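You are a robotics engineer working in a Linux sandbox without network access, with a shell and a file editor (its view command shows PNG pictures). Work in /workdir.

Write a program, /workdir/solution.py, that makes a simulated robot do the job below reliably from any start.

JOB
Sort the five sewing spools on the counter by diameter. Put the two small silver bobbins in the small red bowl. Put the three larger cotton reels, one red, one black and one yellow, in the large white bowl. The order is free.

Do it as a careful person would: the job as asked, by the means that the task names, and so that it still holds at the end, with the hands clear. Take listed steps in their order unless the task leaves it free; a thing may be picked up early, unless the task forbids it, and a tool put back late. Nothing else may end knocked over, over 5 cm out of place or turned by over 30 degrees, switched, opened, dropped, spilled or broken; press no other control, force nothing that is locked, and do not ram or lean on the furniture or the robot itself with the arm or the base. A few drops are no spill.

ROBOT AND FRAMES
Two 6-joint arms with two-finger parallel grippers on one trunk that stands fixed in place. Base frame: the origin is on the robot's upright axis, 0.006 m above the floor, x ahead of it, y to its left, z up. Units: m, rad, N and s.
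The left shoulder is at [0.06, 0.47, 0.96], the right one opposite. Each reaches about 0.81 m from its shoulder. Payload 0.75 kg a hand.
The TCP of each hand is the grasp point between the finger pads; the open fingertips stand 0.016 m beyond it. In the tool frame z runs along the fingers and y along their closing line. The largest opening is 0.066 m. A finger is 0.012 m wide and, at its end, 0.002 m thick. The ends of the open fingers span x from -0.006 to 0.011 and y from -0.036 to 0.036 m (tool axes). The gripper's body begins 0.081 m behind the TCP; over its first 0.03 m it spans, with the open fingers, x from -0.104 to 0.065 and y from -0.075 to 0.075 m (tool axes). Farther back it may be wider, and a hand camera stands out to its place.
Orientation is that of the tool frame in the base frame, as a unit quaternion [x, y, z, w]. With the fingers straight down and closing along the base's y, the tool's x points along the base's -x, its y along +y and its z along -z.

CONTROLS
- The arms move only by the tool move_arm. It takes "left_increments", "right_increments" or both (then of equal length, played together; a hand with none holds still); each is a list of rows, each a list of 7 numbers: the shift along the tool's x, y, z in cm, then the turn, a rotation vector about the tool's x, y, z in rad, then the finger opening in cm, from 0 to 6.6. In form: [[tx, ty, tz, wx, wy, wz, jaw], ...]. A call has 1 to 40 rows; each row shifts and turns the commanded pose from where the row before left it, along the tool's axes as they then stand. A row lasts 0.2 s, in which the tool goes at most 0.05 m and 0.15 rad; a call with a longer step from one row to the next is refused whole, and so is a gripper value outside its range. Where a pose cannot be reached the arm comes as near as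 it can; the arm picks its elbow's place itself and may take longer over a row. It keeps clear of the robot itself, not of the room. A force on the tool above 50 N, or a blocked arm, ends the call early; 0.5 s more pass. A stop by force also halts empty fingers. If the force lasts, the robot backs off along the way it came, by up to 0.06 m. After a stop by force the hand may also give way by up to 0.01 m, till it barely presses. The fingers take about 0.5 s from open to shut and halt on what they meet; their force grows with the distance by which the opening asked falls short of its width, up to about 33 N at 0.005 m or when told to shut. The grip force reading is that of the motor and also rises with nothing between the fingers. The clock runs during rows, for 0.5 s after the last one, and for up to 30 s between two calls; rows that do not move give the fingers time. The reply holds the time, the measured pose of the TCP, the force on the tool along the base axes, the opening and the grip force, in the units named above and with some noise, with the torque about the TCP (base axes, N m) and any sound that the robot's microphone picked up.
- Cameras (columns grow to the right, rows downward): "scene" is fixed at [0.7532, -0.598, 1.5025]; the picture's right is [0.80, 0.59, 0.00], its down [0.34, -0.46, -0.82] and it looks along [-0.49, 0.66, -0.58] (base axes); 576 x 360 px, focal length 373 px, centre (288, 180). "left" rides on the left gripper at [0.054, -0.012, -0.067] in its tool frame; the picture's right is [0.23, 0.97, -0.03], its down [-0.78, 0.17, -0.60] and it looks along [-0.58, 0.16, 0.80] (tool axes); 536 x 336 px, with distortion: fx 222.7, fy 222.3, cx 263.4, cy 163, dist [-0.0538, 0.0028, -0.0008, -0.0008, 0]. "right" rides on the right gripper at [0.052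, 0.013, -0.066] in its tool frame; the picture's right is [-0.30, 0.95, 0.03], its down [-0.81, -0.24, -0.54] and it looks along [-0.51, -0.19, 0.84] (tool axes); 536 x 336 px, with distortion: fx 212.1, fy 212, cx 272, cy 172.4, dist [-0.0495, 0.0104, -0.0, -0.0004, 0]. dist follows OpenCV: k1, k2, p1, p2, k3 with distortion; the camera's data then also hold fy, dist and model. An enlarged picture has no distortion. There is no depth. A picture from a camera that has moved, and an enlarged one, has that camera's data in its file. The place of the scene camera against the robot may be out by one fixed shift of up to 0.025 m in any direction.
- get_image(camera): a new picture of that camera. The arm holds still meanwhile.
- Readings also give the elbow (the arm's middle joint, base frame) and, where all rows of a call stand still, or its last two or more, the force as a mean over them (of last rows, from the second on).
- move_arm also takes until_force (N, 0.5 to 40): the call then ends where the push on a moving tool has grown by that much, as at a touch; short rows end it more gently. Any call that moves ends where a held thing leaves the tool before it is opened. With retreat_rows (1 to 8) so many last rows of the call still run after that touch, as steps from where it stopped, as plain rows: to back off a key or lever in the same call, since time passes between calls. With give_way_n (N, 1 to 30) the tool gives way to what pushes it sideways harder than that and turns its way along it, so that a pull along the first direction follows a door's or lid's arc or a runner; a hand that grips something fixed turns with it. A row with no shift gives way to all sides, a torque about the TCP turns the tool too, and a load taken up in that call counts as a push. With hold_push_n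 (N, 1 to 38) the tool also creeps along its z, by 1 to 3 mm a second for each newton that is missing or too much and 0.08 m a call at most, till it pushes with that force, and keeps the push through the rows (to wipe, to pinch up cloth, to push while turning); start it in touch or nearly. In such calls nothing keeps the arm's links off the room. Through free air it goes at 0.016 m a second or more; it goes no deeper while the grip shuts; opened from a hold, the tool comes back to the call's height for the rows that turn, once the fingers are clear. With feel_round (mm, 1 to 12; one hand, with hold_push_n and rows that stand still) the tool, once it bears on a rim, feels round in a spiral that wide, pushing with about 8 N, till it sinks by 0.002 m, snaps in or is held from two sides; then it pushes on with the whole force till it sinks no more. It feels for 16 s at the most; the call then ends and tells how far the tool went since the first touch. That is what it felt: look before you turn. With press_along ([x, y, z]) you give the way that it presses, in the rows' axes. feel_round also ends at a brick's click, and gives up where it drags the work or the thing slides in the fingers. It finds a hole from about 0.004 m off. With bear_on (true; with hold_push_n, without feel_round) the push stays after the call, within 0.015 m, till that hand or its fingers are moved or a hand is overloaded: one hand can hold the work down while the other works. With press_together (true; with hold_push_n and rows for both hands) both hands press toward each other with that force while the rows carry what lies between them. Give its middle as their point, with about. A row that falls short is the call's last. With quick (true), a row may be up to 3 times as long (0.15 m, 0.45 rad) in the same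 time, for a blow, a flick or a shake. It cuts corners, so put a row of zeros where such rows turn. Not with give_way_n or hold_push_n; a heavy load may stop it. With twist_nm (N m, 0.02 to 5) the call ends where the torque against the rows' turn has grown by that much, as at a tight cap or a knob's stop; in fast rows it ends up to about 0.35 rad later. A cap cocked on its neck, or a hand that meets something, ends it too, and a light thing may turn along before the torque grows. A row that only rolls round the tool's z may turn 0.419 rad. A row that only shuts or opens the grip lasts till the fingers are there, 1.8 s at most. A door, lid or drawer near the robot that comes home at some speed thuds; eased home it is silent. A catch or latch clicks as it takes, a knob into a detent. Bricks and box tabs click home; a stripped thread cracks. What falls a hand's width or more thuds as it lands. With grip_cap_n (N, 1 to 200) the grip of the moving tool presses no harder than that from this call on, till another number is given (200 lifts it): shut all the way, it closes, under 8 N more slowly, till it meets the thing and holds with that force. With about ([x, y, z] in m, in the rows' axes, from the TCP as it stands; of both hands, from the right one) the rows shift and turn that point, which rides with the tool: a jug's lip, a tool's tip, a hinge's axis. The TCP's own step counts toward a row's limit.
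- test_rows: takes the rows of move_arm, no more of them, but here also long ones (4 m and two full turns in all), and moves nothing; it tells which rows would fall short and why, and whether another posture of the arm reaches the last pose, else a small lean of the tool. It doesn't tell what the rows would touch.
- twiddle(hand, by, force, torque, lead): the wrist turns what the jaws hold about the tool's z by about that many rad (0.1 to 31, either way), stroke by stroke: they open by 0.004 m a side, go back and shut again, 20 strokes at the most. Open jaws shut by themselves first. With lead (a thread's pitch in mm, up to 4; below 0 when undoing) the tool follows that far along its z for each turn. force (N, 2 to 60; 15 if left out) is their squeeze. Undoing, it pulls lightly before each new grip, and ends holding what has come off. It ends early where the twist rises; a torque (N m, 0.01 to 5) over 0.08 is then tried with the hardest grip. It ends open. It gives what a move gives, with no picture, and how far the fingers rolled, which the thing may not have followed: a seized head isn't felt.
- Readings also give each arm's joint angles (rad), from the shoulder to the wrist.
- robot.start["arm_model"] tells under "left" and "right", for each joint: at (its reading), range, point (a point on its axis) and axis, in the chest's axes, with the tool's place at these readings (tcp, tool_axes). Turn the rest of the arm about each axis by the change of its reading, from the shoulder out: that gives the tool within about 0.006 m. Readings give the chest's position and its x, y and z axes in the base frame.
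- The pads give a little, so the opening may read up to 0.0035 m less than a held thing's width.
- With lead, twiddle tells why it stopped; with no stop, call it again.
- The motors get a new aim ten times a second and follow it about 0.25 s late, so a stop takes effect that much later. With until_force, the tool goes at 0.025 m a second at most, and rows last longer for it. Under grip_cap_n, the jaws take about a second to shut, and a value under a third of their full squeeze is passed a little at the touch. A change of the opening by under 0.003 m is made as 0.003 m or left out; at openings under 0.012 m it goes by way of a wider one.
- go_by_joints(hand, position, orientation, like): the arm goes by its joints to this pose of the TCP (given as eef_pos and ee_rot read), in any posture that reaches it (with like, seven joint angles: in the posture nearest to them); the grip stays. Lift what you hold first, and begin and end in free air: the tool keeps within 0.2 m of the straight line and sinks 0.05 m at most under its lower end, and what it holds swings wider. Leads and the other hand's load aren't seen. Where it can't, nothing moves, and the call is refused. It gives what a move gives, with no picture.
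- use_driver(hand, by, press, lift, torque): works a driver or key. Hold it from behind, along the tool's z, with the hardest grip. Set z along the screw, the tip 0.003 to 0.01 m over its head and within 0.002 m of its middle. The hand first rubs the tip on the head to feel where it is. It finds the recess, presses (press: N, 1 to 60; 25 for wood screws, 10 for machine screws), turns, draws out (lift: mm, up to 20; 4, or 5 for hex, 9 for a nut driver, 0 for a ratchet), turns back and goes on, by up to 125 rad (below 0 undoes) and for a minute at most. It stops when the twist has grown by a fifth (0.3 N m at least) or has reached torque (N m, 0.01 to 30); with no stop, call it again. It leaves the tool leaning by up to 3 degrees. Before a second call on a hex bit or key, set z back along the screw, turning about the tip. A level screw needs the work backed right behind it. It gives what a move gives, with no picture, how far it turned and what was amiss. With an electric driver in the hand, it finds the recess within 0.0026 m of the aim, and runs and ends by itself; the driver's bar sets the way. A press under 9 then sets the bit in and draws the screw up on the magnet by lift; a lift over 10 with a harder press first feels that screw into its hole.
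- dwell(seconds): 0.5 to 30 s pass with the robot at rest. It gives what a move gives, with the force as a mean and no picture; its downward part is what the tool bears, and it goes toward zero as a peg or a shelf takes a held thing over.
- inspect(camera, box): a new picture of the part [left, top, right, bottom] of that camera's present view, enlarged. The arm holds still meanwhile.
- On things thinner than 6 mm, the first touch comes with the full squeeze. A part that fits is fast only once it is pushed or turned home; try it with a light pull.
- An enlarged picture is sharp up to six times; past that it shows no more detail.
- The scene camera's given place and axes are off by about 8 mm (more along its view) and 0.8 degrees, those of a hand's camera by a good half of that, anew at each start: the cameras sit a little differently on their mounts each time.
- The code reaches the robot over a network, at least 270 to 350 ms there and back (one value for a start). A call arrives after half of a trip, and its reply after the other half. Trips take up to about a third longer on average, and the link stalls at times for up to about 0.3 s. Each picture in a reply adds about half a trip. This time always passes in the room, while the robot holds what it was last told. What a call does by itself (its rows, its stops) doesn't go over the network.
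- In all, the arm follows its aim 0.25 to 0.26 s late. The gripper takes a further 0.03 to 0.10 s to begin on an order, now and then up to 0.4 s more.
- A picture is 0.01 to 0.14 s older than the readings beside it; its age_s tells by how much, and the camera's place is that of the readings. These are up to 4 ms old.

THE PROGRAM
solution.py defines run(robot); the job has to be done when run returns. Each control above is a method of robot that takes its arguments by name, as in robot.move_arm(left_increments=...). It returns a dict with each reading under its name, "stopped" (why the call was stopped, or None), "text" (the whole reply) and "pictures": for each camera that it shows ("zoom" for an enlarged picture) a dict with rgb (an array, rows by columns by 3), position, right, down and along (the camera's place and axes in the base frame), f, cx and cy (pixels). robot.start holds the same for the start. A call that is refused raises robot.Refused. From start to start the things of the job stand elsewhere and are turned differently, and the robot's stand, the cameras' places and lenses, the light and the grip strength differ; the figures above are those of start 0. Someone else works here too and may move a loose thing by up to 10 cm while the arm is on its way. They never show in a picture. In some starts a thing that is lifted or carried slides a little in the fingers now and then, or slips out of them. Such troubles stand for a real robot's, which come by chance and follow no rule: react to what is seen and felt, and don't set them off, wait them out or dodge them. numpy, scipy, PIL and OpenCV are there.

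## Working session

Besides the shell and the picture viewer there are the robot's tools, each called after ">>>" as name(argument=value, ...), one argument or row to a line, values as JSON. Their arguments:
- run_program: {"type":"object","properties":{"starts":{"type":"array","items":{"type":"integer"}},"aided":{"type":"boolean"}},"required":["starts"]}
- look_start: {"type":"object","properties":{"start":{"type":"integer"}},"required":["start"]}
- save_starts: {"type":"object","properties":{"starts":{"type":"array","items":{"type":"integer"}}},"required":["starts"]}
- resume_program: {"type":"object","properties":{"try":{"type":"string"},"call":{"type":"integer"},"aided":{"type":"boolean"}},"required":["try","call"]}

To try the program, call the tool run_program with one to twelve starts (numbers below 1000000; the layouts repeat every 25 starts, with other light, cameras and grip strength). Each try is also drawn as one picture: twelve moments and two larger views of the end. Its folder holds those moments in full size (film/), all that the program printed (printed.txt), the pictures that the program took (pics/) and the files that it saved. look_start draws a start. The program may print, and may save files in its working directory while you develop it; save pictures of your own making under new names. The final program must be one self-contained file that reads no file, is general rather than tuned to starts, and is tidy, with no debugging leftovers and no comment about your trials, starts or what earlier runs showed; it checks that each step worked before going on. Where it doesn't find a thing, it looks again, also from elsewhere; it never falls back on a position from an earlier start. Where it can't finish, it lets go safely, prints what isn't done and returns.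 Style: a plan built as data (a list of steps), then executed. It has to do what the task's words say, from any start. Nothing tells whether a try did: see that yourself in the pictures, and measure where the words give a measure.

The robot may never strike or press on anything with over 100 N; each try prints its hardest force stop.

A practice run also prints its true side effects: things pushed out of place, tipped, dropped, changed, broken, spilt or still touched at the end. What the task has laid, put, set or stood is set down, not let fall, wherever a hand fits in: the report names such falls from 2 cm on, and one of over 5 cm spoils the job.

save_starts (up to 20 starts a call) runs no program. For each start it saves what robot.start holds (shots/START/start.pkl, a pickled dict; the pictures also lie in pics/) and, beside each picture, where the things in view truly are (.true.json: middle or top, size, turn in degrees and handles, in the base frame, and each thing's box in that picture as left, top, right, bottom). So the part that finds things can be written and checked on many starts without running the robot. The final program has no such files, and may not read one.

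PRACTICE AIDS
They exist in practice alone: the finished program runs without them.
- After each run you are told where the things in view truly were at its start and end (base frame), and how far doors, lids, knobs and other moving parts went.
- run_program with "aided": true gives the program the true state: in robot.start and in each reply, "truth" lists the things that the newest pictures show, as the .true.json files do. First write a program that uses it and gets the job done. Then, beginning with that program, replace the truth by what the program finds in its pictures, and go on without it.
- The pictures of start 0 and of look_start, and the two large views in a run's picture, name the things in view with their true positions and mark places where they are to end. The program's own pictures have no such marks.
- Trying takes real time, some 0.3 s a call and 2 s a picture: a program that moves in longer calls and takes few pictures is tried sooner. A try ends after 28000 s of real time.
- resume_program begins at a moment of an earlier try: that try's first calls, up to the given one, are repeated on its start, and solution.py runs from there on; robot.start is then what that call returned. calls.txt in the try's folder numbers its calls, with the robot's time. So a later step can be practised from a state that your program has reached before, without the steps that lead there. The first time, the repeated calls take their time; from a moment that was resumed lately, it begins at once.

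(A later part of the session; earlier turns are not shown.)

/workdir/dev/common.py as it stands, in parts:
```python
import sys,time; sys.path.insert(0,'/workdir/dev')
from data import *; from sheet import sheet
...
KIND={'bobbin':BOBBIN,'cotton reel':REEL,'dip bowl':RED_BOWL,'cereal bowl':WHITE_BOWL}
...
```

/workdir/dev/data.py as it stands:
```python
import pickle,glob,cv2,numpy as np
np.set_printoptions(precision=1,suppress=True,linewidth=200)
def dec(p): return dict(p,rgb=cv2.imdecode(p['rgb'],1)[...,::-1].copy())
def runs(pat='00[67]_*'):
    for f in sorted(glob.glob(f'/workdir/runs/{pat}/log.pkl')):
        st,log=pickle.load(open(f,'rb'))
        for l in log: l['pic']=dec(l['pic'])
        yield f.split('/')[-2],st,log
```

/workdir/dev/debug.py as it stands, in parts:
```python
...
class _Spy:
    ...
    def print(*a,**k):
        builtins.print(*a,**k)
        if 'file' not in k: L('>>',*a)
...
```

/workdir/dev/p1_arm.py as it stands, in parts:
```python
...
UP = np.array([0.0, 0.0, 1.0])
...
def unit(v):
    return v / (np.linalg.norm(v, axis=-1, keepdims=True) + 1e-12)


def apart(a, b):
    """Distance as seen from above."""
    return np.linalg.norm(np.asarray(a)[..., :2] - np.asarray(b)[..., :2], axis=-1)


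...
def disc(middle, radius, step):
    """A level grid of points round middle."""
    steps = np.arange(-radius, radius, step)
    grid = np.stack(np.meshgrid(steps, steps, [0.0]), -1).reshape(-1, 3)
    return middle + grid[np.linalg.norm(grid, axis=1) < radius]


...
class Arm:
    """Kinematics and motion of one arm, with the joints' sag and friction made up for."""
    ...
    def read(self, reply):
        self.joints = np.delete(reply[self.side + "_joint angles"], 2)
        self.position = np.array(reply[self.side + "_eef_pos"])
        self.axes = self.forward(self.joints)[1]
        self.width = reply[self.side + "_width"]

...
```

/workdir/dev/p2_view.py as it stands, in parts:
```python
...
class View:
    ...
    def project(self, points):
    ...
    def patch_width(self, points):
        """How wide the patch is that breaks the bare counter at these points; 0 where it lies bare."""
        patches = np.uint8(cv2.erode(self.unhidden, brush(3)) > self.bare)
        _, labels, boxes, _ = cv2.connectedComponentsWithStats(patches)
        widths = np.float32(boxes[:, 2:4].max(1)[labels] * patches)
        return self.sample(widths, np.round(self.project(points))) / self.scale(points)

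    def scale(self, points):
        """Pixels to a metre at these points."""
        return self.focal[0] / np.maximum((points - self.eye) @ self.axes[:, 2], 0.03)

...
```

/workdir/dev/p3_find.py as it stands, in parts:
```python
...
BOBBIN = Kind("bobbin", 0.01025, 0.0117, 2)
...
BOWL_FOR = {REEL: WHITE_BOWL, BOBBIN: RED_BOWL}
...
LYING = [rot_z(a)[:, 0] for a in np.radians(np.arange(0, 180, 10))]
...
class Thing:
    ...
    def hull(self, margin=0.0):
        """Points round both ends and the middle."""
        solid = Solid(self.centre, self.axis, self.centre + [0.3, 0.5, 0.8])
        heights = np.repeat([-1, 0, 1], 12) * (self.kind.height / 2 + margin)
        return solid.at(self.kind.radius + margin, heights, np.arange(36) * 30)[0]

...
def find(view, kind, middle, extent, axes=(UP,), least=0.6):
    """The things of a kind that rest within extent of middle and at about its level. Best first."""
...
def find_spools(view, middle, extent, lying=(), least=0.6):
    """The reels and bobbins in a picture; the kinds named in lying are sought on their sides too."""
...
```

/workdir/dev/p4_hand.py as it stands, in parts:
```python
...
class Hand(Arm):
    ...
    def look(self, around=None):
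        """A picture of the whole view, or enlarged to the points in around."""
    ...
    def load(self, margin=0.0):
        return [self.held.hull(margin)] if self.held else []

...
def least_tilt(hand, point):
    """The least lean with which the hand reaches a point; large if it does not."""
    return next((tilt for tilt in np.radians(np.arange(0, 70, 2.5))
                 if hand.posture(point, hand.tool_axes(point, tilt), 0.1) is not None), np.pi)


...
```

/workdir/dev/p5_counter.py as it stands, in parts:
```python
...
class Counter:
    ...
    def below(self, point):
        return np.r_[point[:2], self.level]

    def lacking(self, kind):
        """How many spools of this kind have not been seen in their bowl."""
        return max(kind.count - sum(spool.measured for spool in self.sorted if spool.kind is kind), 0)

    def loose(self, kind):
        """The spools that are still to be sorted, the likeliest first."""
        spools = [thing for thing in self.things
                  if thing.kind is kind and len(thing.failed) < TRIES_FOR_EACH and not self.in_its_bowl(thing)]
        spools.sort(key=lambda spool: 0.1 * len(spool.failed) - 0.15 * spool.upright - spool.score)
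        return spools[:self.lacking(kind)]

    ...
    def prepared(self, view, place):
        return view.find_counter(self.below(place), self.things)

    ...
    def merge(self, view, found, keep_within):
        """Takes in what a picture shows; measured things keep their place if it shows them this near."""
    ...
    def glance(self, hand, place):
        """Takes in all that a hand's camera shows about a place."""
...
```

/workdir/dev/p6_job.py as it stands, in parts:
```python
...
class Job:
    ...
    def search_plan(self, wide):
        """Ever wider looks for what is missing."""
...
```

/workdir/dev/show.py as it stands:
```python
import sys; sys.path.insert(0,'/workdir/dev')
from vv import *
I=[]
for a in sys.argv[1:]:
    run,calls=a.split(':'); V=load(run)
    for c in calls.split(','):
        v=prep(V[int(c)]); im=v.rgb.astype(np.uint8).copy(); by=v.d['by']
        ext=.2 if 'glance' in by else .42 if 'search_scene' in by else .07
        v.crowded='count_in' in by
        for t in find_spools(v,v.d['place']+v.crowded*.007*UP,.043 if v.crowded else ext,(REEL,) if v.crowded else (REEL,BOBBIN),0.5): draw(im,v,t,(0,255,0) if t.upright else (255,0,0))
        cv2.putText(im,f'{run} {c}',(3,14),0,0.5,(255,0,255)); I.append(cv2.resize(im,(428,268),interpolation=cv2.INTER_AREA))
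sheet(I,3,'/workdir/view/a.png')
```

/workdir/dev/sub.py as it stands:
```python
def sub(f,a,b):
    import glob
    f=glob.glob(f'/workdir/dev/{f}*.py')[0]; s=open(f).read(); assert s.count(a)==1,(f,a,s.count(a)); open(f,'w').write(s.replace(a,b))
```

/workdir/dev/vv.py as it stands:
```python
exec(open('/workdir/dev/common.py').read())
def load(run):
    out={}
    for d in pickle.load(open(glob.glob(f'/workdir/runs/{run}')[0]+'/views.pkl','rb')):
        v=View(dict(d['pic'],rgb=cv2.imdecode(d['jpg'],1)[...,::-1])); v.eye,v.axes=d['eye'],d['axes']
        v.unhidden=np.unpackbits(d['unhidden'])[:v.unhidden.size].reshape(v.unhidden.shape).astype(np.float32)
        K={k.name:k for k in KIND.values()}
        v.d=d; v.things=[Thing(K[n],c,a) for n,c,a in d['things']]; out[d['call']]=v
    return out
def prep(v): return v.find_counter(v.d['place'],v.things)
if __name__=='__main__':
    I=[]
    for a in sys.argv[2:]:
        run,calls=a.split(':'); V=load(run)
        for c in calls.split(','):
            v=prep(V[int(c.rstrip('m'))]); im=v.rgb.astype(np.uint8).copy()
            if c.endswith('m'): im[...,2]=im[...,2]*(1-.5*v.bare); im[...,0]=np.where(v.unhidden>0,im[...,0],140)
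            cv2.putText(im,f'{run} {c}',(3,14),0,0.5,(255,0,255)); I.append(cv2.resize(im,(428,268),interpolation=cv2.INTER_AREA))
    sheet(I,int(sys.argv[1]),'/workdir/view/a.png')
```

```bash
cd /workdir && cat runs/016_start19/log.txt | cut -c1-230 | head -90; cat dev/x_lay2.py
```

```text
[0 0s] SURVEY None None None None
[9 7s]   scene: whi [422. 358. 941.] s0.94  | red [ 461. -139.  932.] s0.81  | red [564. 513. 932.] s0.59  | whi [ 926. -306.  941.] s0.52  | cot [369. 153. 936.] s0.90  | bob [426.  90. 918.] s0.59  | bob [322. 172. 918.] s0.57  
[9 7s] CHECK_BOWL right red [ 461. -139.  932.] s0.8 None None
[12 25s]   seen red [ 474. -138.  919.] s0.99 err[ 2.9 -1.2 -2.8] t0 level 898.7 skew [-1.8  0.2  0. ]
[13 25s]   in bowl: 
[13 25s] CHECK_BOWL left whi [422. 358. 941.] s0.94 e None None
[17 38s]   seen whi [434. 369. 930.] s0.98 err[-0.1  2.7 -2.5] t0 level 900.0 skew [-0.3  1.5 -0. ]
[18 38s]   in bowl: 
[18 38s] LOOK_OVER left None None [0.4 0.1 0.9]
[20 48s]   known: whi [434. 369. 930.] s0.98 err[-0.1  2.7 -2.5] t0 | red [ 474. -138.  919.] s0.99 err[ 2.9 -1.2 -2.8] t0 | red [564. 513. 932.] s0.59 err[ 93.3 650.2  10.1] t0 | whi [ 926. -306.  941.] s0.52 err[ 491.8 -672.3   
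[20 48s] PICK left bob [322. 172. 918.] s0.57 e right None
[23 53s]   seen bob [331. 178. 906.] s0.92 err[-0.8 -0.5 -2.1] t0 level 900.1 skew [ 0.1  0.9 -0. ]
[23 53s]   grasp tilt 50 swing 10 open 44 cost 2.04 at [326. 182. 918.]
[27 62s]   seen bob [328. 177. 905.] s0.92 err[-4.  -0.6 -3.3] t0 level 898.9 skew [0.  1.8 0.4]
[30 76s]   settled [-1.  -0.4  0.8] [ 0.3  0.3 -0.3]
[32 80s]   took 19.5 [ 5.6 -0.  14.2]
[35 89s]   carried at 49.6 w 19.5
[36 91s]   settled [ 0.2 -0.7 -0.3] [-0.2 -0.1 -0.2]
[39 97s]   LAID bobbin [426.  226.1 898.9]
[39 97s] >> Step pick failed: laid down.
[40 98s] >> Step check_grip failed: the left hand has lost the bobbin.
[40 98s] LOOK_OVER left None None [0.4 0.2 0.9]
[43 103s]   known: whi [426. 366. 930.] s0.98 err[-7.9  0.5 -2.4] t0 | red [ 474. -138.  919.] s0.99 err[ 2.9 -1.2 -2.8] t0 | red [564. 513. 932.] s0.59 err[ 93.3 650.2  10.1] t0 | whi [ 926. -306.  941.] s0.52 err[ 491.8 -672.3  
[43 103s] PICK left bob [426. 246. 905.] s0.72 e right None
[46 108s]   seen bob [430. 244. 906.] s0.91 err[-0.1 -0.9 -1.9] t0 level 900.1 skew [ 0.1  1.  -0. ]
[46 108s]   grasp tilt 45 swing 61 open 44 cost 2.59 at [425. 241. 919.]
[50 119s]   seen bob [430. 246. 905.] s0.91 err[-0.2  0.8 -3.1] t0 level 899.1 skew [-0.8  0.5  0.7]
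[52 129s]   settled [-0.1 -0.6  1.6] [-0.2 -0.1  0.3]
[54 133s]   took 20.0 [ 6.1  0.  13.9]
[57 142s]   carried at 48.1 w 20.0
[59 146s]   settled [0.6 0.2 0.5] [ 0.1 -0.1  0.3]
[62 151s]   LAID bobbin [426.  210.1 899.1]
[62 151s] >> Step pick failed: laid down.
[63 153s] >> Step check_grip failed: the left hand has lost the bobbin.
[63 153s] LOOK_OVER left None None [0.4 0.2 0.9]
[67 160s]   known: whi [432. 369. 929.] s0.98 err[ 0.4  2.  -3.4] t0 | red [ 474. -138.  919.] s0.99 err[ 2.9 -1.2 -2.8] t0 | red [564. 513. 932.] s0.59 err[ 93.3 650.2  10.1] t0 | whi [ 926. -306.  941.] s0.52 err[ 493.8 -673.3  
[67 160s] PICK right bob [319. 130. 905.] s0.69 e None None
[72 171s]   seen bob [316. 129. 889.] s0.80 err[-120.    35.3  -18.6] t0 level 889.3 skew [-2.9  0.9  0. ]
[72 171s]   grasp tilt 25 swing 0 open 44 cost 0.38 at [315. 127. 903.]
[75 180s]   seen bob(lying) [318. 133. 892.] s0.80 err[-118.2   38.9  -15.9] t0 level 883.4 skew [-2.9  0.8  0. ]
[78 189s]   settled [ 0.8  1.6 11.7] [ 1.2 -0.5  0. ]
[80 195s] >> Step pick failed: the right hand missed the bobbin.
[80 195s] PICK left bob [457. 109. 895.] s0.72 e right None
[85 208s]   seen bob [437.  93. 908.] s0.94 err[ 1.2 -0.7  0.4] t0 level 900.8 skew [-0.4  1.  -0. ]
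[85 208s]   grasp tilt 15 swing 0 open 44 cost 0.14 at [437.  93. 922.]
[88 216s]   seen bob [436.  93. 907.] s0.94 err[ 0.5 -0.6 -0.8] t0 level 900.9 skew [-0.6  1.2  0.3]
[90 222s]   settled [-0.7 -0.9  0.2] [-0.3 -0.3 -0.2]
[92 226s]   took 19.8 [ 3.  -0.  12.4]
[92 226s] SET_DOWN left bob [436.  93. 907.] s0.94 e right None
[92 226s]   release tilt 15 swing 0 open 27 cost 0.80 at [381.  12. 921.]
[94 231s]   carried at 137.3 w 19.8
[95 231s]   held: true - thought (tool) [ 0.1  0.8 -1.7] tilt 0 thought 0
[95 231s]   release tilt 15 swing 0 open 27 cost 0.80 at [381.  12. 921.]
[96 236s]   carried at 40.9 w 19.8
[98 239s]   settled [-0.3 -0.9 -0.8] [-0.2 -0.1 -0.1]
[101 244s] PICK right bob [381.  11. 907.] s0.94 e None None
[106 257s]   seen bob [381.  12. 903.] s0.94 err[-0.1  0.5 -4.7] t0 level 886.6 skew [-3.7  0.3  0.2]
[106 257s]   grasp tilt 15 swing 0 open 44 cost 0.14 at [381.  12. 917.]
[109 264s]   seen bob [382.  12. 904.] s0.94 err[ 1.5  0.9 -4.5] t0 level 896.4 skew [-3.7 -0.1  0.4]
[111 271s]   settled [-0.3 -0.  -1. ] [-0.1 -0.1  0.2]
[113 276s]   took 19.8 [ 3.2  0.  12.3]
[113 276s] PUT right bob [382.  12. 904.] s0.94 e None None
[113 276s]   release tilt 15 swing 0 open 27 cost 1.49 at [ 514. -130.  923.]
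[115 281s]   carried at 149.8 w 19.8
[116 281s]   held: true - thought (tool) [ 1.7  0.2 -3.1] tilt 0 thought 0
[117 281s]   seen red [ 472. -137.  919.] s0.99 err[ 0.5  0.4 -2.6] t0 level 896.7 skew [-3.7 -0.1  0.5]
[117 281s]   release tilt 15 swing 0 open 27 cost 1.48 at [ 482. -128.  923.]
[118 286s]   carried at 164.0 w 19.8
[119 286s]   held: true - thought (tool) [ 2.1  0.6 -3.7] tilt 0 thought 0
[120 286s]   seen red [ 472. -135.  920.] s0.99 err[ 1.4  2.2 -2.1] t0 level 897.0 skew [-3.7  0.   0.5]
[120 286s]   release tilt 15 swing 0 open 27 cost 1.45 at [ 482. -127.  924.]
[122 294s]   carried at 45.2 w 19.8
[123 296s]   settled [-0.1  1.4  1.2] [0.2 0.  0. ]
[126 301s] CHECK_BOWL right red [ 472. -135.  920.] s0.9 None None
[130 306s]   seen red [ 474. -130.  920.] s0.99 err[ 0.4  2.3 -2.3] t0 level 897.2 skew [-3.7  0.1  0.6]
[131 306s]   in bowl: bob [ 480. -123.  917.] s0.94 err[-2.5  0.7  2.2] t0
[131 306s] PICK right bob [309. 121. 892.] s0.80 e None None
[134 314s]   seen bob [313. 128. 898.] s0.80 err[-113.9  -79.1  -14.5] t90 level 896.5 skew [-3.8  0.1  0.7]
[134 314s]   grasp tilt 25 swing 20 open 44 cost 0.42 at [313. 126. 911.]
[137 321s]   seen bob(lying) [310. 120. 906.] s0.80 err[-117.1  -87.    -6.5] t90 level 894.8 skew [-3.4  1.   0.1]
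[137 321s]   grasp tilt 25 swing 36 open 44 cost 3.50 at [310. 118. 917.]
[143 333s]   seen bob [315. 116. 900.] s0.80 err[-112.1  -91.5  -11.8] t90 level 894.6 skew [-3.3 -0.   0.3]
[146 344s]   settled [-0.5  1.6  0.1] [-0.1 -0.1  0. ]
[148 349s] >> Step pick failed: the right hand missed the bobbin.
[148 349s] PICK right bob [405. -88. 892.] s0.68 e None None
[155 359s] >> Step pick failed: the bobbin is not where it was thought to be.
[155 359s] PICK left bob [611. 240. 889.] s0.65 e right None
[162 375s] >> Step pick failed: the bobbin is not where it was thought to be.
[162 375s] PICK left bob(lying) [425. 207. 911.]  right None
[166 384s]   seen bob(lying) [428. 208. 910.] s0.83 err[ 1.   1.  -1.5] t90 level 900.8 skew [-0.6  1.2  0.3]

# experiment: lays the first two reels and both bobbins on their sides, then lets the job find them again
ROUNDS=18
_laid=[]; _pg=plan_grasp; _pick=Job.pick
def _due(sp): return sp.upright and _laid.count(sp.kind)<2
def plan_grasp(h,sp,t,w): return _pg(h,sp,t,1.0 if _due(sp) else w)
def _pk(j,s):
    due=_due(s.thing); _pick(j,s)
    if not due: return
    h,c,sp=s.hand,j.counter,s.thing; _laid.append(sp.kind); rng=np.random.default_rng(int(sp.centre[0]*1e5))
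    places,room=c.terrain().clear_spots(); cost=4*ramp(room,.06,.02)+apart(places,c.middle)*3
    for i in np.argsort(cost)[:1500]:
        pl=c.below(places[i]); ax=h.tool_axes(pl,h.grasp_tilt-np.radians(90),rng.uniform(-1,1))
        p=pl+(sp.kind.radius+0.002)*UP-ax@h.held.centre
        if h.posture(p,ax,.05) is not None and h.posture(p+.07*UP,ax,.05) is not None: break
    else: L('  cannot lay'); return
    h.move(*h.raised(*h.pose,c.level+.14)); j.travel(h,p+.03*UP,ax); h.settle(p,ax); h.grip(.03); h.grip(.066); h.move(p+.07*UP,ax)
    L('  LAID',sp,mm(pl)); raise Trouble('laid down')
Job.pick=_pk
_lack=Counter.lacking
Counter.lacking=lambda c,k: 0 if k is REEL else _lack(c,k)
```

```bash
cd /workdir && python3 - <<'E'
import pickle
for r in ('016_start19','016_start24'):
    print([ (d['call'],d['by'][-4]) for d in pickle.load(open(f'runs/{r}/views.pkl','rb'))])
E
python3 dev/show.py 016_start19:67,71,72,74,75,133,134 016_start24:49,133,135,131,51
```

```text
[(3, 'w'), (3, 'w'), (3, 'w'), (4, 'w'), (5, 'w'), (6, 'w'), (7, 'w'), (8, 'w'), (9, 'w'), (11, 'w'), (12, 'examine'), (13, 'w'), (16, 'w'), (17, 'examine'), (18, 'w'), (20, 'w'), (22, 'w'), (23, 'examine'), (25, 'w'), (26, 'examine'), (27, 'examine'), (43, 'w'), (45, 'w'), (46, 'examine'), (49, 'w'), (50, 'examine'), (67, 'w'), (70, 'w'), (71, 'examine'), (72, 'examine'), (74, 'w'), (75, 'examine'), (84, 'w'), (85, 'examine'), (87, 'w'), (88, 'examine'), (95, 'w'), (105, 'w'), (106, 'examine'), (108, 'w'), (109, 'examine'), (116, 'w'), (117, 'examine'), (119, 'w'), (120, 'examine'), (129, 'w'), (130, 'examine'), (131, 'w'), (133, 'w'), (134, 'examine'), (136, 'w'), (137, 'examine'), (141, 'w'), (142, 'examine'), (143, 'examine'), (153, 'w'), (154, 'examine'), (155, 'examine'), (160, 'w'), (161, 'examine'),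 (162, 'examine'), (165, 'w'), (166, 'examine'), (168, 'w'), (169, 'examine'), (176, 'w'), (186, 'w'), (187, 'examine'), (188, 'examine'), (191, 'w'), (192, 'examine'), (193, 'w'), (195, 'w'), (199, 'w'), (200, 'examine'), (201, 'examine'), (205, 'w'), (206, 'examine'), (207, 'examine'), (211, 'w'), (212, 'examine'), (213, 'examine'), (215, 'w'), (216, 'examine'), (217, 'examine'), (221, 'w'), (222, 'examine'), (223, 'examine'), (226, 'w'), (227, 'examine'), (228, 'examine'), (232, 'w'), (233, 'examine'), (234, 'examine'), (238, 'w'), (239, 'examine'), (240, 'examine'), (243, 'w'), (244, 'examine')]
[(3, 'w'), (3, 'w'), (3, 'w'), (4, 'w'), (6, 'w'), (7, 'examine'), (8, 'w'), (11, 'w'), (12, 'examine'), (13, 'w'), (15, 'w'), (18, 'w'), (19, 'examine'), (22, 'w'), (23, 'examine'), (24, 'examine'), (26, 'w'), (27, 'examine'), (28, 'examine'), (30, 'w'), (31, 'examine'), (49, 'w'), (51, 'w'), (52, 'examine'), (53, 'w'), (56, 'w'), (57, 'examine'), (59, 'w'), (60, 'examine'), (62, 'w'), (63, 'examine'), (80, 'w'), (82, 'w'), (83, 'examine'), (84, 'w'), (87, 'w'), (87, 'w'), (87, 'w'), (88, 'w'), (89, 'w'), (90, 'w'), (91, 'w'), (92, 'w'), (93, 'w'), (95, 'w'), (96, 'examine'), (98, 'w'), (99, 'examine'), (106, 'w'), (107, 'examine'), (116, 'w'), (117, 'examine'), (118, 'w'), (121, 'w'), (122, 'examine'), (123, 'w'), (126, 'w'), (127, 'examine'), (128, 'w'), (131, 'w'), (133, 'w'), (135, 'w'), (137, 'w')]
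```

View /workdir/view/a.png

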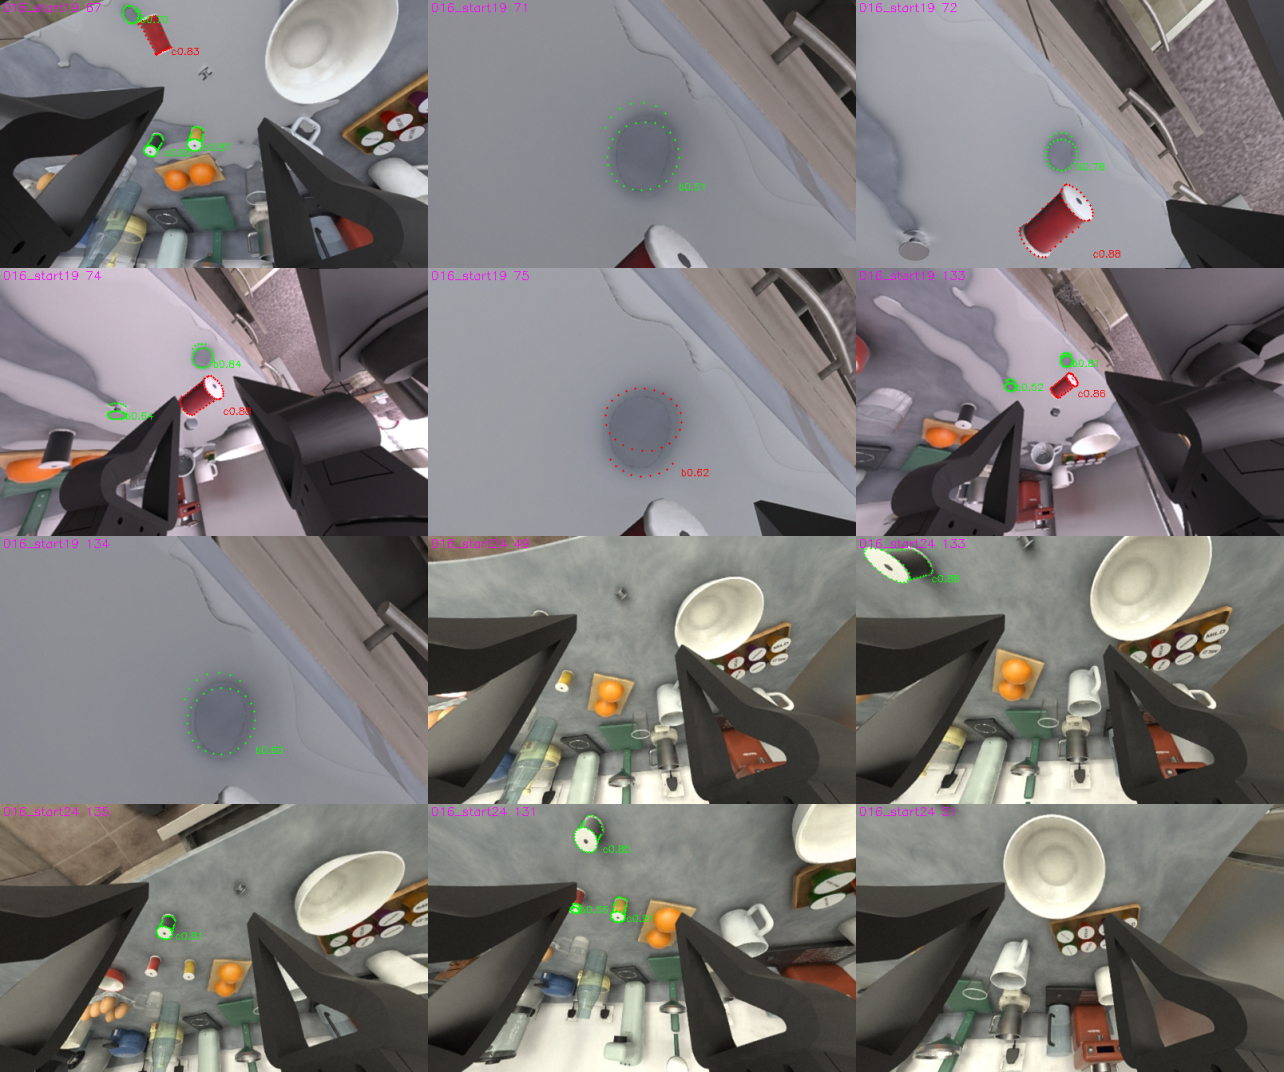

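```bash
cd /workdir && cat dev/common.py; cat > /tmp/t.py <<'E'
import sys; sys.path.insert(0,'/workdir/dev')
from vv import *
V=load('016_start24')
for c in (49,135,133):
    v=prep(V[c])
    for u in v.d['truth']:
        if u['name']=='bobbin':
            p=np.array(u['centre']); print(c,p,u.get('tilt'),v.project(p),v.scale(p)*.01025)
            g=disc(p,.012,.004); print(v.patch_width(g).round(3).max())
            for t in find(v,BOBBIN,np.r_[p[:2],v.d['place'][2]],.03,LYING,0.2): print('  lying',t.centre,t.score)
            for t in find(v,BOBBIN,np.r_[p[:2],v.d['place'][2]],.03,least=0.2): print('  up',t.centre,t.score)
V=load('016_start19')
for c in (20,43,49,67):
    for u in V[c].d['truth']:
        if 'jug' in u['name']: print(c,u)
E
python3 /tmp/t.py; sed -n 50,68p runs/016_start19/calls.txt | cut -c1-200
```

```text
import sys,time; sys.path.insert(0,'/workdir/dev')
from data import *; from sheet import sheet
exec(''.join(open(f).read() for f in sorted(glob.glob('/workdir/dev/p[1-9]_*.py'))))
KIND={'bobbin':BOBBIN,'cotton reel':REEL,'dip bowl':RED_BOWL,'cereal bowl':WHITE_BOWL}
def draw(im,v,t,col=(0,255,0)):
    P,T,S=outline_of(v,t.kind,t.centre,t.axis)
    for p in v.project(P)[S]: cv2.circle(im,tuple(np.round(p).astype(int)),1,col,-1)
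    cv2.putText(im,f'{t.kind.name[0]}{t.score:.2f}',tuple(v.project(P).max(0).astype(int)),0,0.4,col)
49 [ 0.5 -0.   0.9] 0 [ 78.8 121.3] 6.506439543180629
0.0
49 [0.5 0.2 0.9] 90 [243.4  77.9] 7.492240770719525
0.039
  lying [0.5 0.2 0.9] 0.44105875698481245
  lying [0.4 0.2 0.9] 0.40820767749035847
  lying [0.4 0.2 0.9] 0.3843055725006814
135 [ 0.6 -0.2  0.9] 180 [147.1 217.2] 4.388927620917926
0.591
135 [0.5 0.2 0.9] 90 [299.1 106.9] 7.034465117143613
0.037
  lying [0.5 0.2 0.9] 0.514916114314585
  lying [0.4 0.2 0.9] 0.46224162612718456
133 [ 0.6 -0.2  0.9] 180 [-36.  130.8] 6.356395483409433
0.0
133 [0.5 0.2 0.9] 90 [210.7   7.4] 9.987735967484767
0.032
  lying [0.4 0.2 0.9] 0.46123940479045095
  lying [0.4 0.2 0.9] 0.2864431655631168
20 {'name': 'milk jug', 'centre': [0.576, 0.288, 0.95], 'size': [0.116, 0.074, 0.095], 'yaw': -178.0, 'tilt': 0, 'foot_top_z': [0.902, 0.997], 'handles': [[0.525, 0.286, 0.954]]}
20 {'name': 'small water jug', 'centre': [0.563, -0.062, 0.937], 'size': [0.1, 0.058, 0.07], 'yaw': 157.0, 'tilt': 0, 'foot_top_z': [0.902, 0.972], 'handles': [[0.524, -0.045, 0.94]]}
20 {'name': 'batter jug', 'centre': [0.607, -0.506, 0.952], 'size': [0.13, 0.088, 0.1], 'yaw': 117.0, 'tilt': 0, 'foot_top_z': [0.902, 1.002], 'handles': [[0.58, -0.454, 0.957]]}
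43 {'name': 'milk jug', 'centre': [0.576, 0.288, 0.95], 'size': [0.116, 0.074, 0.095], 'yaw': -178.0, 'tilt': 0, 'foot_top_z': [0.902, 0.997], 'handles': [[0.525, 0.286, 0.954]]}
43 {'name': 'batter jug', 'centre': [0.607, -0.506, 0.952], 'size': [0.13, 0.088, 0.1], 'yaw': 117.0, 'tilt': 0, 'foot_top_z': [0.902, 1.002], 'handles': [[0.58, -0.454, 0.957]]}
43 {'name': 'small water jug', 'centre': [0.563, -0.062, 0.937], 'size': [0.1, 0.058, 0.07], 'yaw': 157.0, 'tilt': 0, 'foot_top_z': [0.902, 0.972], 'handles': [[0.524, -0.045, 0.94]]}
49 {'name': 'milk jug', 'centre': [0.576, 0.288, 0.95], 'size': [0.116, 0.074, 0.095], 'yaw': -178.0, 'tilt': 0, 'foot_top_z': [0.902, 0.997], 'handles': [[0.525, 0.286, 0.954]]}
49 {'name': 'small water jug', 'centre': [0.563, -0.062, 0.937], 'size': [0.1, 0.058, 0.07], 'yaw': 157.0, 'tilt': 0, 'foot_top_z': [0.902, 0.972], 'handles': [[0.524, -0.045, 0.94]]}
67 {'name': 'milk jug', 'centre': [0.614, 0.349, 0.929], 'size': [0.116, 0.074, 0.095], 'yaw': 133.0, 'tilt': 88, 'foot_top_z': [0.869, 0.99], 'handles': [[0.579, 0.379, 0.908]]}
67 {'name': 'small water jug', 'centre': [0.563, -0.062, 0.937], 'size': [0.1, 0.058, 0.07], 'yaw': 157.0, 'tilt': 0, 'foot_top_z': [0.902, 0.972], 'handles': [[0.524, -0.045, 0.94]]}
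50 122.2 s inspect
51 126.9 s move_arm
52 128.8 s move_arm
53 131.7 s move_arm
54 132.7 s move_arm
55 135.1 s move_arm
56 139.9 s move_arm
57 142.4 s move_arm
58 144.3 s move_arm
59 145.6 s move_arm
60 147.9 s move_arm
61 149.5 s move_arm
62 151.4 s move_arm
63 152.9 s move_arm
64 154.3 s move_arm
65 156.1 s move_arm
66 159.7 s move_arm
67 160.1 s get_image
68 165.3 s move_arm
```

```bash
cd /workdir/dev && python3 - <<'E'
from sub import sub
sub('p3','''        widths = view.patch_width(grid + kind.radius * UP)
        widest = 0.04 if kind is BOBBIN else np.inf  # on its rim, a bobbin looks like a piece of any long edge
        grid = grid[(widths > 1.6 * kind.radius) & (widths < widest)]
''','''        widths = view.patch_width(grid + kind.radius * UP)
        # On its rim, a bobbin looks like a piece of any long edge, so it has to stand alone.
        widest = 0.037 + 8 / view.scale(grid) if kind is BOBBIN else np.inf
        grid = grid[(widths > 1.6 * kind.radius) & (widths < widest)]
''')
sub('p5','''    def close_up(self, hand, thing):''','''    def search_about(self, hand, place):
        """A glance, and enlarged pictures of the specks in it that may be a missing bobbin."""
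        view = self.glance(hand, place)
        specks = [speck for speck in find(view, BOBBIN, self.below(place), 0.2, LYING, 0.3)
                  if all(apart(speck.centre, thing.centre) > thing.kind.radius + 0.025 for thing in self.things)]
        for speck in specks[:3]:
            if BOBBIN in self.missing():
                zoom = self.prepared(hand.look(speck.hull(0.04)), speck.centre)
                self.merge(zoom, find_spools(zoom, self.below(speck.centre), 0.04, self.fallen, 0.63), 0.004)

    def close_up(self, hand, thing):''')
sub('p5','''    def all_found(self, least=0.0):
        return len(self.bowls) == 2 and all(
            sum(spool.score > least for spool in self.loose(kind)) == self.lacking(kind) for kind in BOWL_FOR)
''','''    def missing(self, least=0.0):
        """The kinds of spool of which too few have been found with more than this score."""
        return {kind for kind in BOWL_FOR if sum(spool.score > least for spool in self.loose(kind)) < self.lacking(kind)}

    def all_found(self, least=0.0):
        return len(self.bowls) == 2 and not self.missing(least)
''')
sub('p6','''        self.counter.glance(step.hand, step.place)

    def check_bowl''','''        self.counter.search_about(step.hand, step.place)

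    def check_bowl''')
sub('p6','''        search = self.search_plan(wide=not steps)[counter.searches:][:1]
''','''        if counter.searches and not steps:
            counter.fallen |= counter.missing()
        search = self.search_plan(wide=not steps)[counter.searches:][:1]
''')
E
cd ..; cat runs/016_start16/log.txt | cut -c1-200 | grep -n -B6 '>>' | head -150
```

```text
11-[18 40s] PICK left bob [352. 124. 924.] s0.84 e right None
12-[22 45s]   seen bob [351. 123. 923.] s0.90 err[ 3.8  6.8 -1.3] t0 level 917.4 skew [ 2.5 -1.1  0. ]
13-[22 45s]   grasp tilt 45 swing -40 open 44 cost 2.24 at [351. 129. 936.]
14-[26 55s]   seen bob [338. 115. 919.] s0.90 err[-9.2 -0.7 -5.4] t0 level 912.7 skew [ 1.7 -0.3  1.5]
15-[26 55s]   grasp tilt 50 swing 61 open 44 cost 2.36 at [331. 114. 931.]
16-[30 72s]   seen bob [397. 129. 919.] s0.90 err[50.  12.7 -5.4] t0 level 912.7 skew [ 1.7 -0.3  1.5]
17:[30 72s] >> Step pick failed: the bobbin has been moved.
18-[30 72s] PICK left bob [397. 129. 919.] s0.90 e right None
19-[33 80s]   seen bob [350. 124. 919.] s0.90 err[ 2.8  8.3 -5.4] t0 level 912.7 skew [ 1.7 -0.3  1.5]
20-[36 84s]   seen bob [349. 122. 922.] s0.90 err[ 2.1  5.7 -2.4] t0 level 916.5 skew [ 3.2 -0.7  0.7]
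21-[36 84s]   grasp tilt 50 swing 61 open 44 cost 2.36 at [342. 120. 934.]
22-[41 93s]   seen bob [360. 123. 930.] s0.91 err[12.6  6.8  6.4] t0 level 924.5 skew [-0.2  0.7 -0.4]
23-[41 93s]   grasp tilt 50 swing -10 open 44 cost 2.04 at [356. 128. 943.]
24:[45 107s] >> Step pick failed: the bobbin is not where it was thought to be.
--
26-[48 116s]   known: whi [418. 391. 948.] s0.96 err[-1.7  6.3  0.8] t0 | red [ 427. -100.  945.] s0.97 err[-2.1 45.4  7. ] t0 | cot [487.  61. 948.] s0.87 err[-0.1 22.8  6.5] t0 | cot [544.  75. 948.] s
27-[48 116s] PICK left bob [352. 135. 930.] s0.82 e right None
28-[51 121s]   seen bob [349. 122. 922.] s0.90 err[ 1.6  5.9 -1.7] t0 level 916.5 skew [ 2.9 -0.9  0.8]
29-[51 121s]   grasp tilt 50 swing 10 open 44 cost 2.04 at [344. 126. 935.]
30-[54 130s]   seen bob [359. 119. 921.] s0.90 err[11.9  3.  -2.8] t0 level 915.8 skew [ 1.  -0.4 -0.8]
31-[54 130s]   grasp tilt 50 swing -10 open 44 cost 2.04 at [355. 125. 934.]
32:[58 138s] >> Step pick failed: the bobbin is not where it was thought to be.
33-[58 138s] LOOK_OVER left None None [0.4 0.1 0.9]
34-[61 148s]   known: whi [418. 391. 948.] s0.96 err[-1.7  6.3  0.8] t0 | red [ 435. -123.  936.] s0.97 err[ 6.2 22.  -1.7] t0 | cot [494.  50. 940.] s0.87 err[ 6.9 11.7 -2.2] t0 | cot [554.  65. 940.] s
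35-[61 148s] PICK left bob [353. 126. 922.] s0.83 e right None
36-[64 153s]   seen bob [350. 122. 922.] s0.91 err[ 2.5  6.1 -2.1] t0 level 916.4 skew [ 2.9 -0.9  0.8]
37-[64 153s]   grasp tilt 50 swing -20 open 44 cost 2.07 at [347. 128. 934.]
38:[69 163s] >> Step pick failed: the bobbin is not where it was thought to be.
--
45-[80 189s]   grasp tilt 45 swing 0 open 44 cost 2.09 at [331. 120. 932.]
46-[85 205s]   seen bob [352. 118. 918.] s0.92 err[ 5.5  2.4 -6.2] t0 level 913.4 skew [ 2.6 -0.1  0.1]
47-[85 205s]   grasp tilt 45 swing -10 open 44 cost 2.10 at [350. 124. 931.]
48-[90 216s]   seen bob [344. 116. 916.] s0.92 err[-2.7 -0.4 -7.6] t0 level 911.9 skew [ 1.5 -0.7  0.6]
49-[90 216s]   grasp tilt 50 swing -10 open 44 cost 2.04 at [341. 122. 929.]
50-[95 228s]   seen bob [342. 112. 918.] s0.92 err[-4.8 -4.4 -6.3] t0 level 912.1 skew [ 1.5 -0.5  0.6]
51:[97 235s] >> Step pick failed: the left arm does not reach there.
--
55-[105 256s]   seen bob [346. 122. 925.] s0.92 err[-1.   5.5  0.6] t0 level 918.1 skew [-0.9 -0.5  0.1]
56-[108 268s]   settled [0.2 1.7 0.3] [-0.1 -0.1 -0.1]
57-[110 272s]   took 19.8 [ 6.7 -0.  11.7]
58-[113 282s]   carried at 48.1 w 19.8
59-[114 284s]   settled [-0.5 -1.3  0.8] [ 0.3 -0.2 -0.4]
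60-[117 290s]   LAID bobbin [ 358.2 -215.7  918.1]
61:[117 290s] >> Step pick failed: laid down.
62:[118 291s] >> Step check_grip failed: the right hand has lost the bobbin.
--
68-[127 308s]   seen bob [ 353. -236.  925.] s0.95 err[-1.2  6.5  1.2] t0 level 919.3 skew [-2.  -0.4  0.5]
69-[129 316s]   settled [-0.1 -0.4 -0.5] [0.2 0.1 0.2]
70-[131 321s]   took 20.1 [ 3.4  0.  12.4]
71-[133 330s]   carried at 50.8 w 20.1
72-[134 332s]   settled [-0.1  0.3  1.7] [ 0.2 -0.3  0.2]
73-[137 338s]   LAID bobbin [ 341.  -108.7  919.3]
74:[137 338s] >> Step pick failed: laid down.
75:[138 340s] >> Step check_grip failed: the right hand has lost the bobbin.
--
126-[210 506s]   release tilt 0 swing 0 open 18 cost 2.61 at [ 439. -130.  953.]
127-[212 512s]   carried at 56.0 w 11.2
128-[213 514s]   settled [ 0.4 -1.   1.4] [ 0.  -0.1  0. ]
129-[216 520s] CHECK_BOWL right red [ 444. -125.  938.] s0.9 None None
130-[220 525s]   seen red [ 444. -124.  937.] s0.98 err[-1.   4.5 -0.7] t0 level 917.2 skew [-1.7 -0.2  0.1]
131-[221 525s]   in bowl: bob [ 451. -117.  934.] s0.93 err[-3.1  3.9  2.7] t0 | bob(lying) [ 432. -130.  938.] s0.81 err[-2.   5.5  3.3] t90
132:[223 534s] >> calls 223 clock 533.9 cpu 159
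```

```bash
cd /workdir && cat dev/data.py; cat > /tmp/t.py <<'E'
exec(open('/workdir/dev/common.py').read())
import json
class R: pass
for s in range(25):
    r=R(); r.start=pickle.load(open(f'/workdir/shots/{s}/start.pkl','rb'))
    A=[Arm(r,k) for k in ('left','right')]
    T={}
    for f in glob.glob(f'/workdir/shots/{s}/pics/*.true.json'):
        d=json.load(open(f)); d=d if isinstance(d,list) else d['things']
        for u in d:
            if u['name'] in KIND: T[tuple(u['centre'])]=u['name']
    print(s,' | '.join(f"{n[:3]} {c[0]*1000:.0f},{c[1]*1000:.0f} t{np.degrees(min(least_tilt(a,np.array(c)+.02*UP) for a in A)):.0f}" for c,n in sorted(T.items(),key=lambda x:x[1])))
E
python3 /tmp/t.py; for d in runs/01[1-3]_*; do echo $d $(grep -E 'PICK|grasp tilt' $d/log.txt | awk '/PICK/{printf " %s:",$5} /grasp/{printf "%s/",$5}'); done
```

```text
import pickle,glob,cv2,numpy as np
np.set_printoptions(precision=1,suppress=True,linewidth=200)
def dec(p): return dict(p,rgb=cv2.imdecode(p['rgb'],1)[...,::-1].copy())
def runs(pat='00[67]_*'):
    for f in sorted(glob.glob(f'/workdir/runs/{pat}/log.pkl')):
        st,log=pickle.load(open(f,'rb'))
        for l in log: l['pic']=dec(l['pic'])
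        yield f.split('/')[-2],st,log
0 bob 512,-65 t10 | bob 449,59 t0 | cer 417,256 t0 | cot 622,8 t48 | cot 518,229 t0 | cot 533,172 t0 | dip 472,-277 t0
1 bob 551,-69 t20 | bob 424,52 t0 | cer 415,289 t0 | cot 502,16 t20 | cot 550,-26 t28 | cot 573,118 t18 | dip 521,-240 t0
2 bob 472,-137 t0 | bob 467,96 t0 | cer 398,271 t0 | cot 339,-38 t0 | cot 530,33 t22 | cot 446,-33 t7 | dip 347,-136 t0
3 bob 430,-150 t0 | bob 559,71 t20 | cer 497,299 t0 | cot 422,-1 t7 | cot 514,-156 t0 | cot 630,108 t30 | dip 481,-338 t0
4 bob 443,-234 t0 | bob 458,-120 t0 | cer 548,35 t28 | cot 680,-158 t38 | cot 533,-117 t10 | cot 603,-219 t10 | dip 485,-401 t0
5 bob 546,-151 t5 | bob 490,95 t2 | cer 517,214 t0 | cot 684,-83 t50 | cot 592,78 t28 | cot 641,-152 t28 | dip 587,-241 t5
6 bob 366,13 t0 | bob 331,63 t0 | cer 399,333 t0 | cot 575,161 t10 | cot 427,72 t0 | cot 380,-50 t0 | dip 381,-185 t0
7 bob 323,-96 t0 | bob 495,27 t15 | cer 463,157 t0 | cot 517,-86 t10 | cot 473,-158 t0 | cot 537,-24 t25 | dip 408,-345 t0
8 bob 350,104 t0 | bob 302,187 t0 | cer 411,399 t0 | cot 371,64 t0 | cot 359,19 t0 | cot 395,215 t0 | dip 458,-209 t0
9 bob 526,107 t5 | bob 424,15 t2 | cer 462,373 t0 | cot 574,40 t30 | cot 610,88 t30 | cot 566,-66 t22 | dip 464,-119 t0
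10 bob 287,-733 t0 | bob 488,-464 t0 | cer 582,-324 t0 | cot 383,-550 t0 | cot 458,-667 t0 | cot 373,-682 t0 | dip 208,-641 t0
11 bob 342,83 t0 | bob 354,218 t0 | cer 432,463 t0 | cot 574,269 t0 | cot 371,167 t0 | cot 536,159 t2 | dip 397,-73 t0
12 bob 392,144 t0 | bob 519,150 t0 | cer 354,407 t0 | cot 395,273 t0 | cot 468,89 t0 | cot 512,81 t10 | dip 519,-15 t22
13 bob 300,33 t0 | bob 472,-68 t2 | cer 355,198 t0 | cot 422,-4 t7 | cot 529,40 t20 | cot 448,42 t5 | dip 392,-166 t0
14 bob 532,-148 t0 | bob 467,88 t0 | cer 410,319 t0 | cot 553,119 t12 | cot 523,-74 t12 | cot 377,96 t0 | dip 357,-175 t0
15 bob 597,-179 t12 | bob 405,-9 t2 | cer 468,198 t0 | cot 457,8 t12 | cot 474,-114 t0 | cot 587,-25 t35 | dip 548,-289 t0
16 bob 347,116 t0 | bob 471,212 t0 | cer 420,385 t0 | cot 560,108 t18 | cot 487,38 t12 | cot 548,49 t22 | dip 429,-145 t0
17 bob 492,-33 t12 | bob 466,67 t0 | cer 438,260 t0 | cot 661,157 t32 | cot 532,117 t7 | cot 427,89 t0 | dip 451,-237 t0
18 bob 387,-46 t0 | bob 576,207 t5 | cer 430,300 t0 | cot 573,250 t0 | cot 603,156 t20 | cot 584,30 t35 | dip 533,-160 t2
19 bob 436,94 t0 | bob 332,178 t0 | cer 434,366 t0 | cot 379,157 t0 | cot 536,50 t20 | cot 544,148 t5 | dip 471,-137 t0
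20 bob 390,33 t0 | bob 439,107 t0 | cer 378,289 t0 | cot 539,70 t18 | cot 435,42 t2 | cot 595,200 t10 | dip 453,-93 t0
21 bob 297,123 t0 | bob 279,171 t0 | cer 334,384 t0 | cot 455,213 t0 | cot 435,105 t0 | cot 404,262 t0 | dip 360,-59 t0
22 bob 460,-191 t0 | bob 569,105 t15 | cer 450,352 t0 | cot 572,-9 t35 | cot 552,-49 t22 | cot 338,40 t0 | dip 410,-303 t0
23 bob 486,-173 t0 | bob 464,-91 t0 | cer 478,135 t0 | cot 559,-188 t2 | cot 551,-54 t22 | cot 478,-39 t10 | dip 491,-279 t0
24 bob 459,-49 t5 | bob 428,188 t0 | cer 518,377 t0 | cot 559,-37 t28 | cot 464,69 t2 | cot 611,41 t38 | dip 551,-207 t0
runs/011_start0 cot:10/ cot:5/ cot:55/ cot:5/ bob:40/ bob:15/ bob:
runs/011_start10 cot:5/ cot:5/ cot: cot:25/ bob:0/ bob:0/
runs/011_start3 cot:30/ cot:5/ cot:15/ cot:35/ cot:5/ bob:5/ bob:5/ bob:20/ bob:5/ cot:25/ cot:25/ cot:25/35/ cot:25/45/25/ cot:50/ cot:35/ cot:35/
runs/011_start4 cot:10/ cot:15/ cot:60/ cot:5/ cot:40/35/ cot:40/ cot:45/ cot: cot:10/ cot:35/ cot: bob:5/ bob:5/
runs/011_start5 cot:35/ cot:35/ cot:40/ cot:55/ cot:35/ bob:30/ bob:25/ bob:15/ bob:
runs/011_start8 cot:0/ cot:0/10/ cot:0/ bob:5/ bob:5/ bob:25/ bob:
runs/012_start1 cot:25/ cot:5/ cot:25/ cot:30/ cot:20/ bob:25/ bob: bob:25/
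runs/012_start12 cot:0/ cot: cot:0/ cot:5/ cot:15/ bob:35/ bob:35/
runs/012_start2 cot:10/ cot:25/ cot:25/ bob:15/ bob:5/ bob:5/ bob:5/ bob:5/
runs/012_start21 cot:5/ cot: cot:0/ cot: cot:5/ bob:20/ bob:20/
runs/012_start29 cot:40/40/ cot:40/40/ cot:40/40/ cot:40/40/ cot:40/40/ cot:40/40/ cot:40/40/
runs/012_start7 cot:5/ cot:5/ cot:15/ cot:5/ cot:0/ cot:40/ bob:20/ bob:0/ bob: bob:0/
runs/013_start11 cot:0/ cot: cot:10/ cot:5/ bob:25/ bob:20/
runs/013_start13 cot:10/ cot:15/ cot:25/ cot:25/ cot:10/ bob:30/ bob:15/
runs/013_start2 cot:10/ cot:25/ cot:25/ bob:15/ bob:15/ bob:15/
runs/013_start29 cot:40/40/ cot:40/40/ cot:40/50/ bob:15/ bob:15/
runs/013_start6 cot:20/ cot:0/ cot:15/ bob:15/ bob:15/
runs/013_start9 cot:30/ cot:5/ cot:35/ cot:5/ cot:30/ bob:15/ bob:15/ bob:15/
```

```bash
cd /workdir && cat > /tmp/t.py <<'E'
import sys; sys.path.insert(0,'/workdir/dev')
from vv import *
V=load('016_start16')
for c in V:
    if not 24<c<70: continue
    v=prep(V[c]); by='zoom' if 'close_up' in v.d['by'] else 'glance'
    p=np.array([.347,.116,.924]); pl=v.d['place']
    s=p-v.eye
    out=[]
    for dz in (0,-.006,.006):
        F=[t for t in find(v,BOBBIN,pl+dz*UP,.06,least=.5)]
        out.append(' '.join(f'{(t.centre*1000).round()} {t.score:.2f}' for t in F))
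    print(c,by,'dist %.0f elev %.0f'%(1000*np.linalg.norm(s),np.degrees(np.arcsin(-unit(s)[2]))),(pl*1000).round(),' || '.join(out))
E
python3 /tmp/t.py;  python3 dev/show.py 016_start16:30,43,44,45,56,57,58,67,68
```

```text
25 glance dist 136 elev 32 [351. 123. 917.] [338. 116. 920.] 0.68 || [338. 114. 919.] 0.68 || [338. 116. 920.] 0.68
26 zoom dist 136 elev 32 [338. 121. 917.] [336. 114. 919.] 0.82 || [336. 112. 918.] 0.81 || [336. 116. 921.] 0.82
30 glance dist 136 elev 26 [338. 115. 913.] [367. 122. 930.] 0.81 ||  || [366. 121. 930.] 0.81
33 glance dist 200 elev 74 [397. 129. 913.] [349. 125. 924.] 0.80 || [349. 125. 923.] 0.80 || [349. 126. 925.] 0.81
35 glance dist 210 elev 68 [350. 124. 913.] [352. 123. 918.] 0.86 || [353. 122. 913.] 0.82 || [351. 124. 920.] 0.85
36 zoom dist 210 elev 68 [352. 124. 913.] [351. 125. 921.] 0.89 || [351. 125. 921.] 0.89 || [351. 125. 921.] 0.89
39 glance dist 125 elev 29 [349. 122. 917.] [363. 120. 931.] 0.88 [387. 123. 922.] 0.59 || [369. 120. 928.] 0.86 [397. 131. 917.] 0.68 || [363. 120. 931.] 0.89
40 zoom dist 125 elev 29 [382. 124. 917.] [371. 122. 927.] 0.67 || [399. 125. 918.] 0.51 || [361. 119. 932.] 0.91
41 zoom dist 125 elev 29 [382. 124. 917.] [362. 119. 931.] 0.90 [392. 129. 920.] 0.57 || [376. 124. 925.] 0.71 [398. 131. 917.] 0.63 || [361. 119. 932.] 0.90 [387. 128. 922.] 0.54
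43 glance dist 131 elev 33 [360. 123. 924.]  || [342. 112. 916.] 0.53 || 
44 zoom dist 131 elev 33 [360. 123. 924.]  || [342. 114. 917.] 0.74 || 
45 zoom dist 131 elev 33 [360. 123. 924.]  || [342. 113. 916.] 0.59 || 
48 glance dist 293 elev 75 [360. 123. 924.] [353. 134. 924.] 0.82 || [353. 133. 920.] 0.81 || [351. 135. 931.] 0.82
50 glance dist 241 elev 70 [352. 135. 924.] [352. 132. 924.] 0.77 || [352. 133. 924.] 0.79 || [352. 132. 924.] 0.78
51 zoom dist 241 elev 70 [350. 134. 924.] [353. 131. 921.] 0.89 || [353. 131. 921.] 0.88 || [349. 135. 937.] 0.73
53 glance dist 131 elev 28 [349. 122. 917.] [359. 116. 921.] 0.78 || [360. 115. 920.] 0.78 || [358. 117. 922.] 0.77
54 zoom dist 131 elev 28 [357. 118. 917.] [358. 117. 922.] 0.89 || [358. 117. 921.] 0.89 || [358. 117. 922.] 0.89
56 glance dist 124 elev 29 [359. 119. 916.] [342. 110. 917.] 0.52 || [343. 110. 917.] 0.52 || 
57 zoom dist 124 elev 29 [359. 119. 916.] [341. 113. 919.] 0.72 || [342. 111. 917.] 0.71 || 
58 zoom dist 124 elev 29 [359. 119. 916.] [342. 111. 917.] 0.61 || [342. 110. 917.] 0.60 || 
61 glance dist 244 elev 73 [359. 119. 916.] [353. 126. 921.] 0.79 || [354. 125. 918.] 0.86 || [352. 126. 923.] 0.80
63 glance dist 192 elev 68 [353. 126. 916.] [353. 125. 920.] 0.87 || [354. 125. 919.] 0.88 || [353. 126. 921.] 0.87
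64 zoom dist 192 elev 68 [353. 126. 916.] [353. 126. 922.] 0.91 || [353. 126. 921.] 0.91 || [353. 126. 922.] 0.90
67 glance dist 132 elev 28 [350. 122. 916.]  ||  || [338. 117. 923.] 0.52
68 zoom dist 132 elev 28 [350. 122. 916.] [339. 110. 919.] 0.74 || [339. 110. 919.] 0.74 || [338. 119. 925.] 0.52
69 zoom dist 132 elev 28 [350. 122. 916.] [339. 110. 919.] 0.59 || [342. 104. 916.] 0.60 || [339. 111. 919.] 0.60
```

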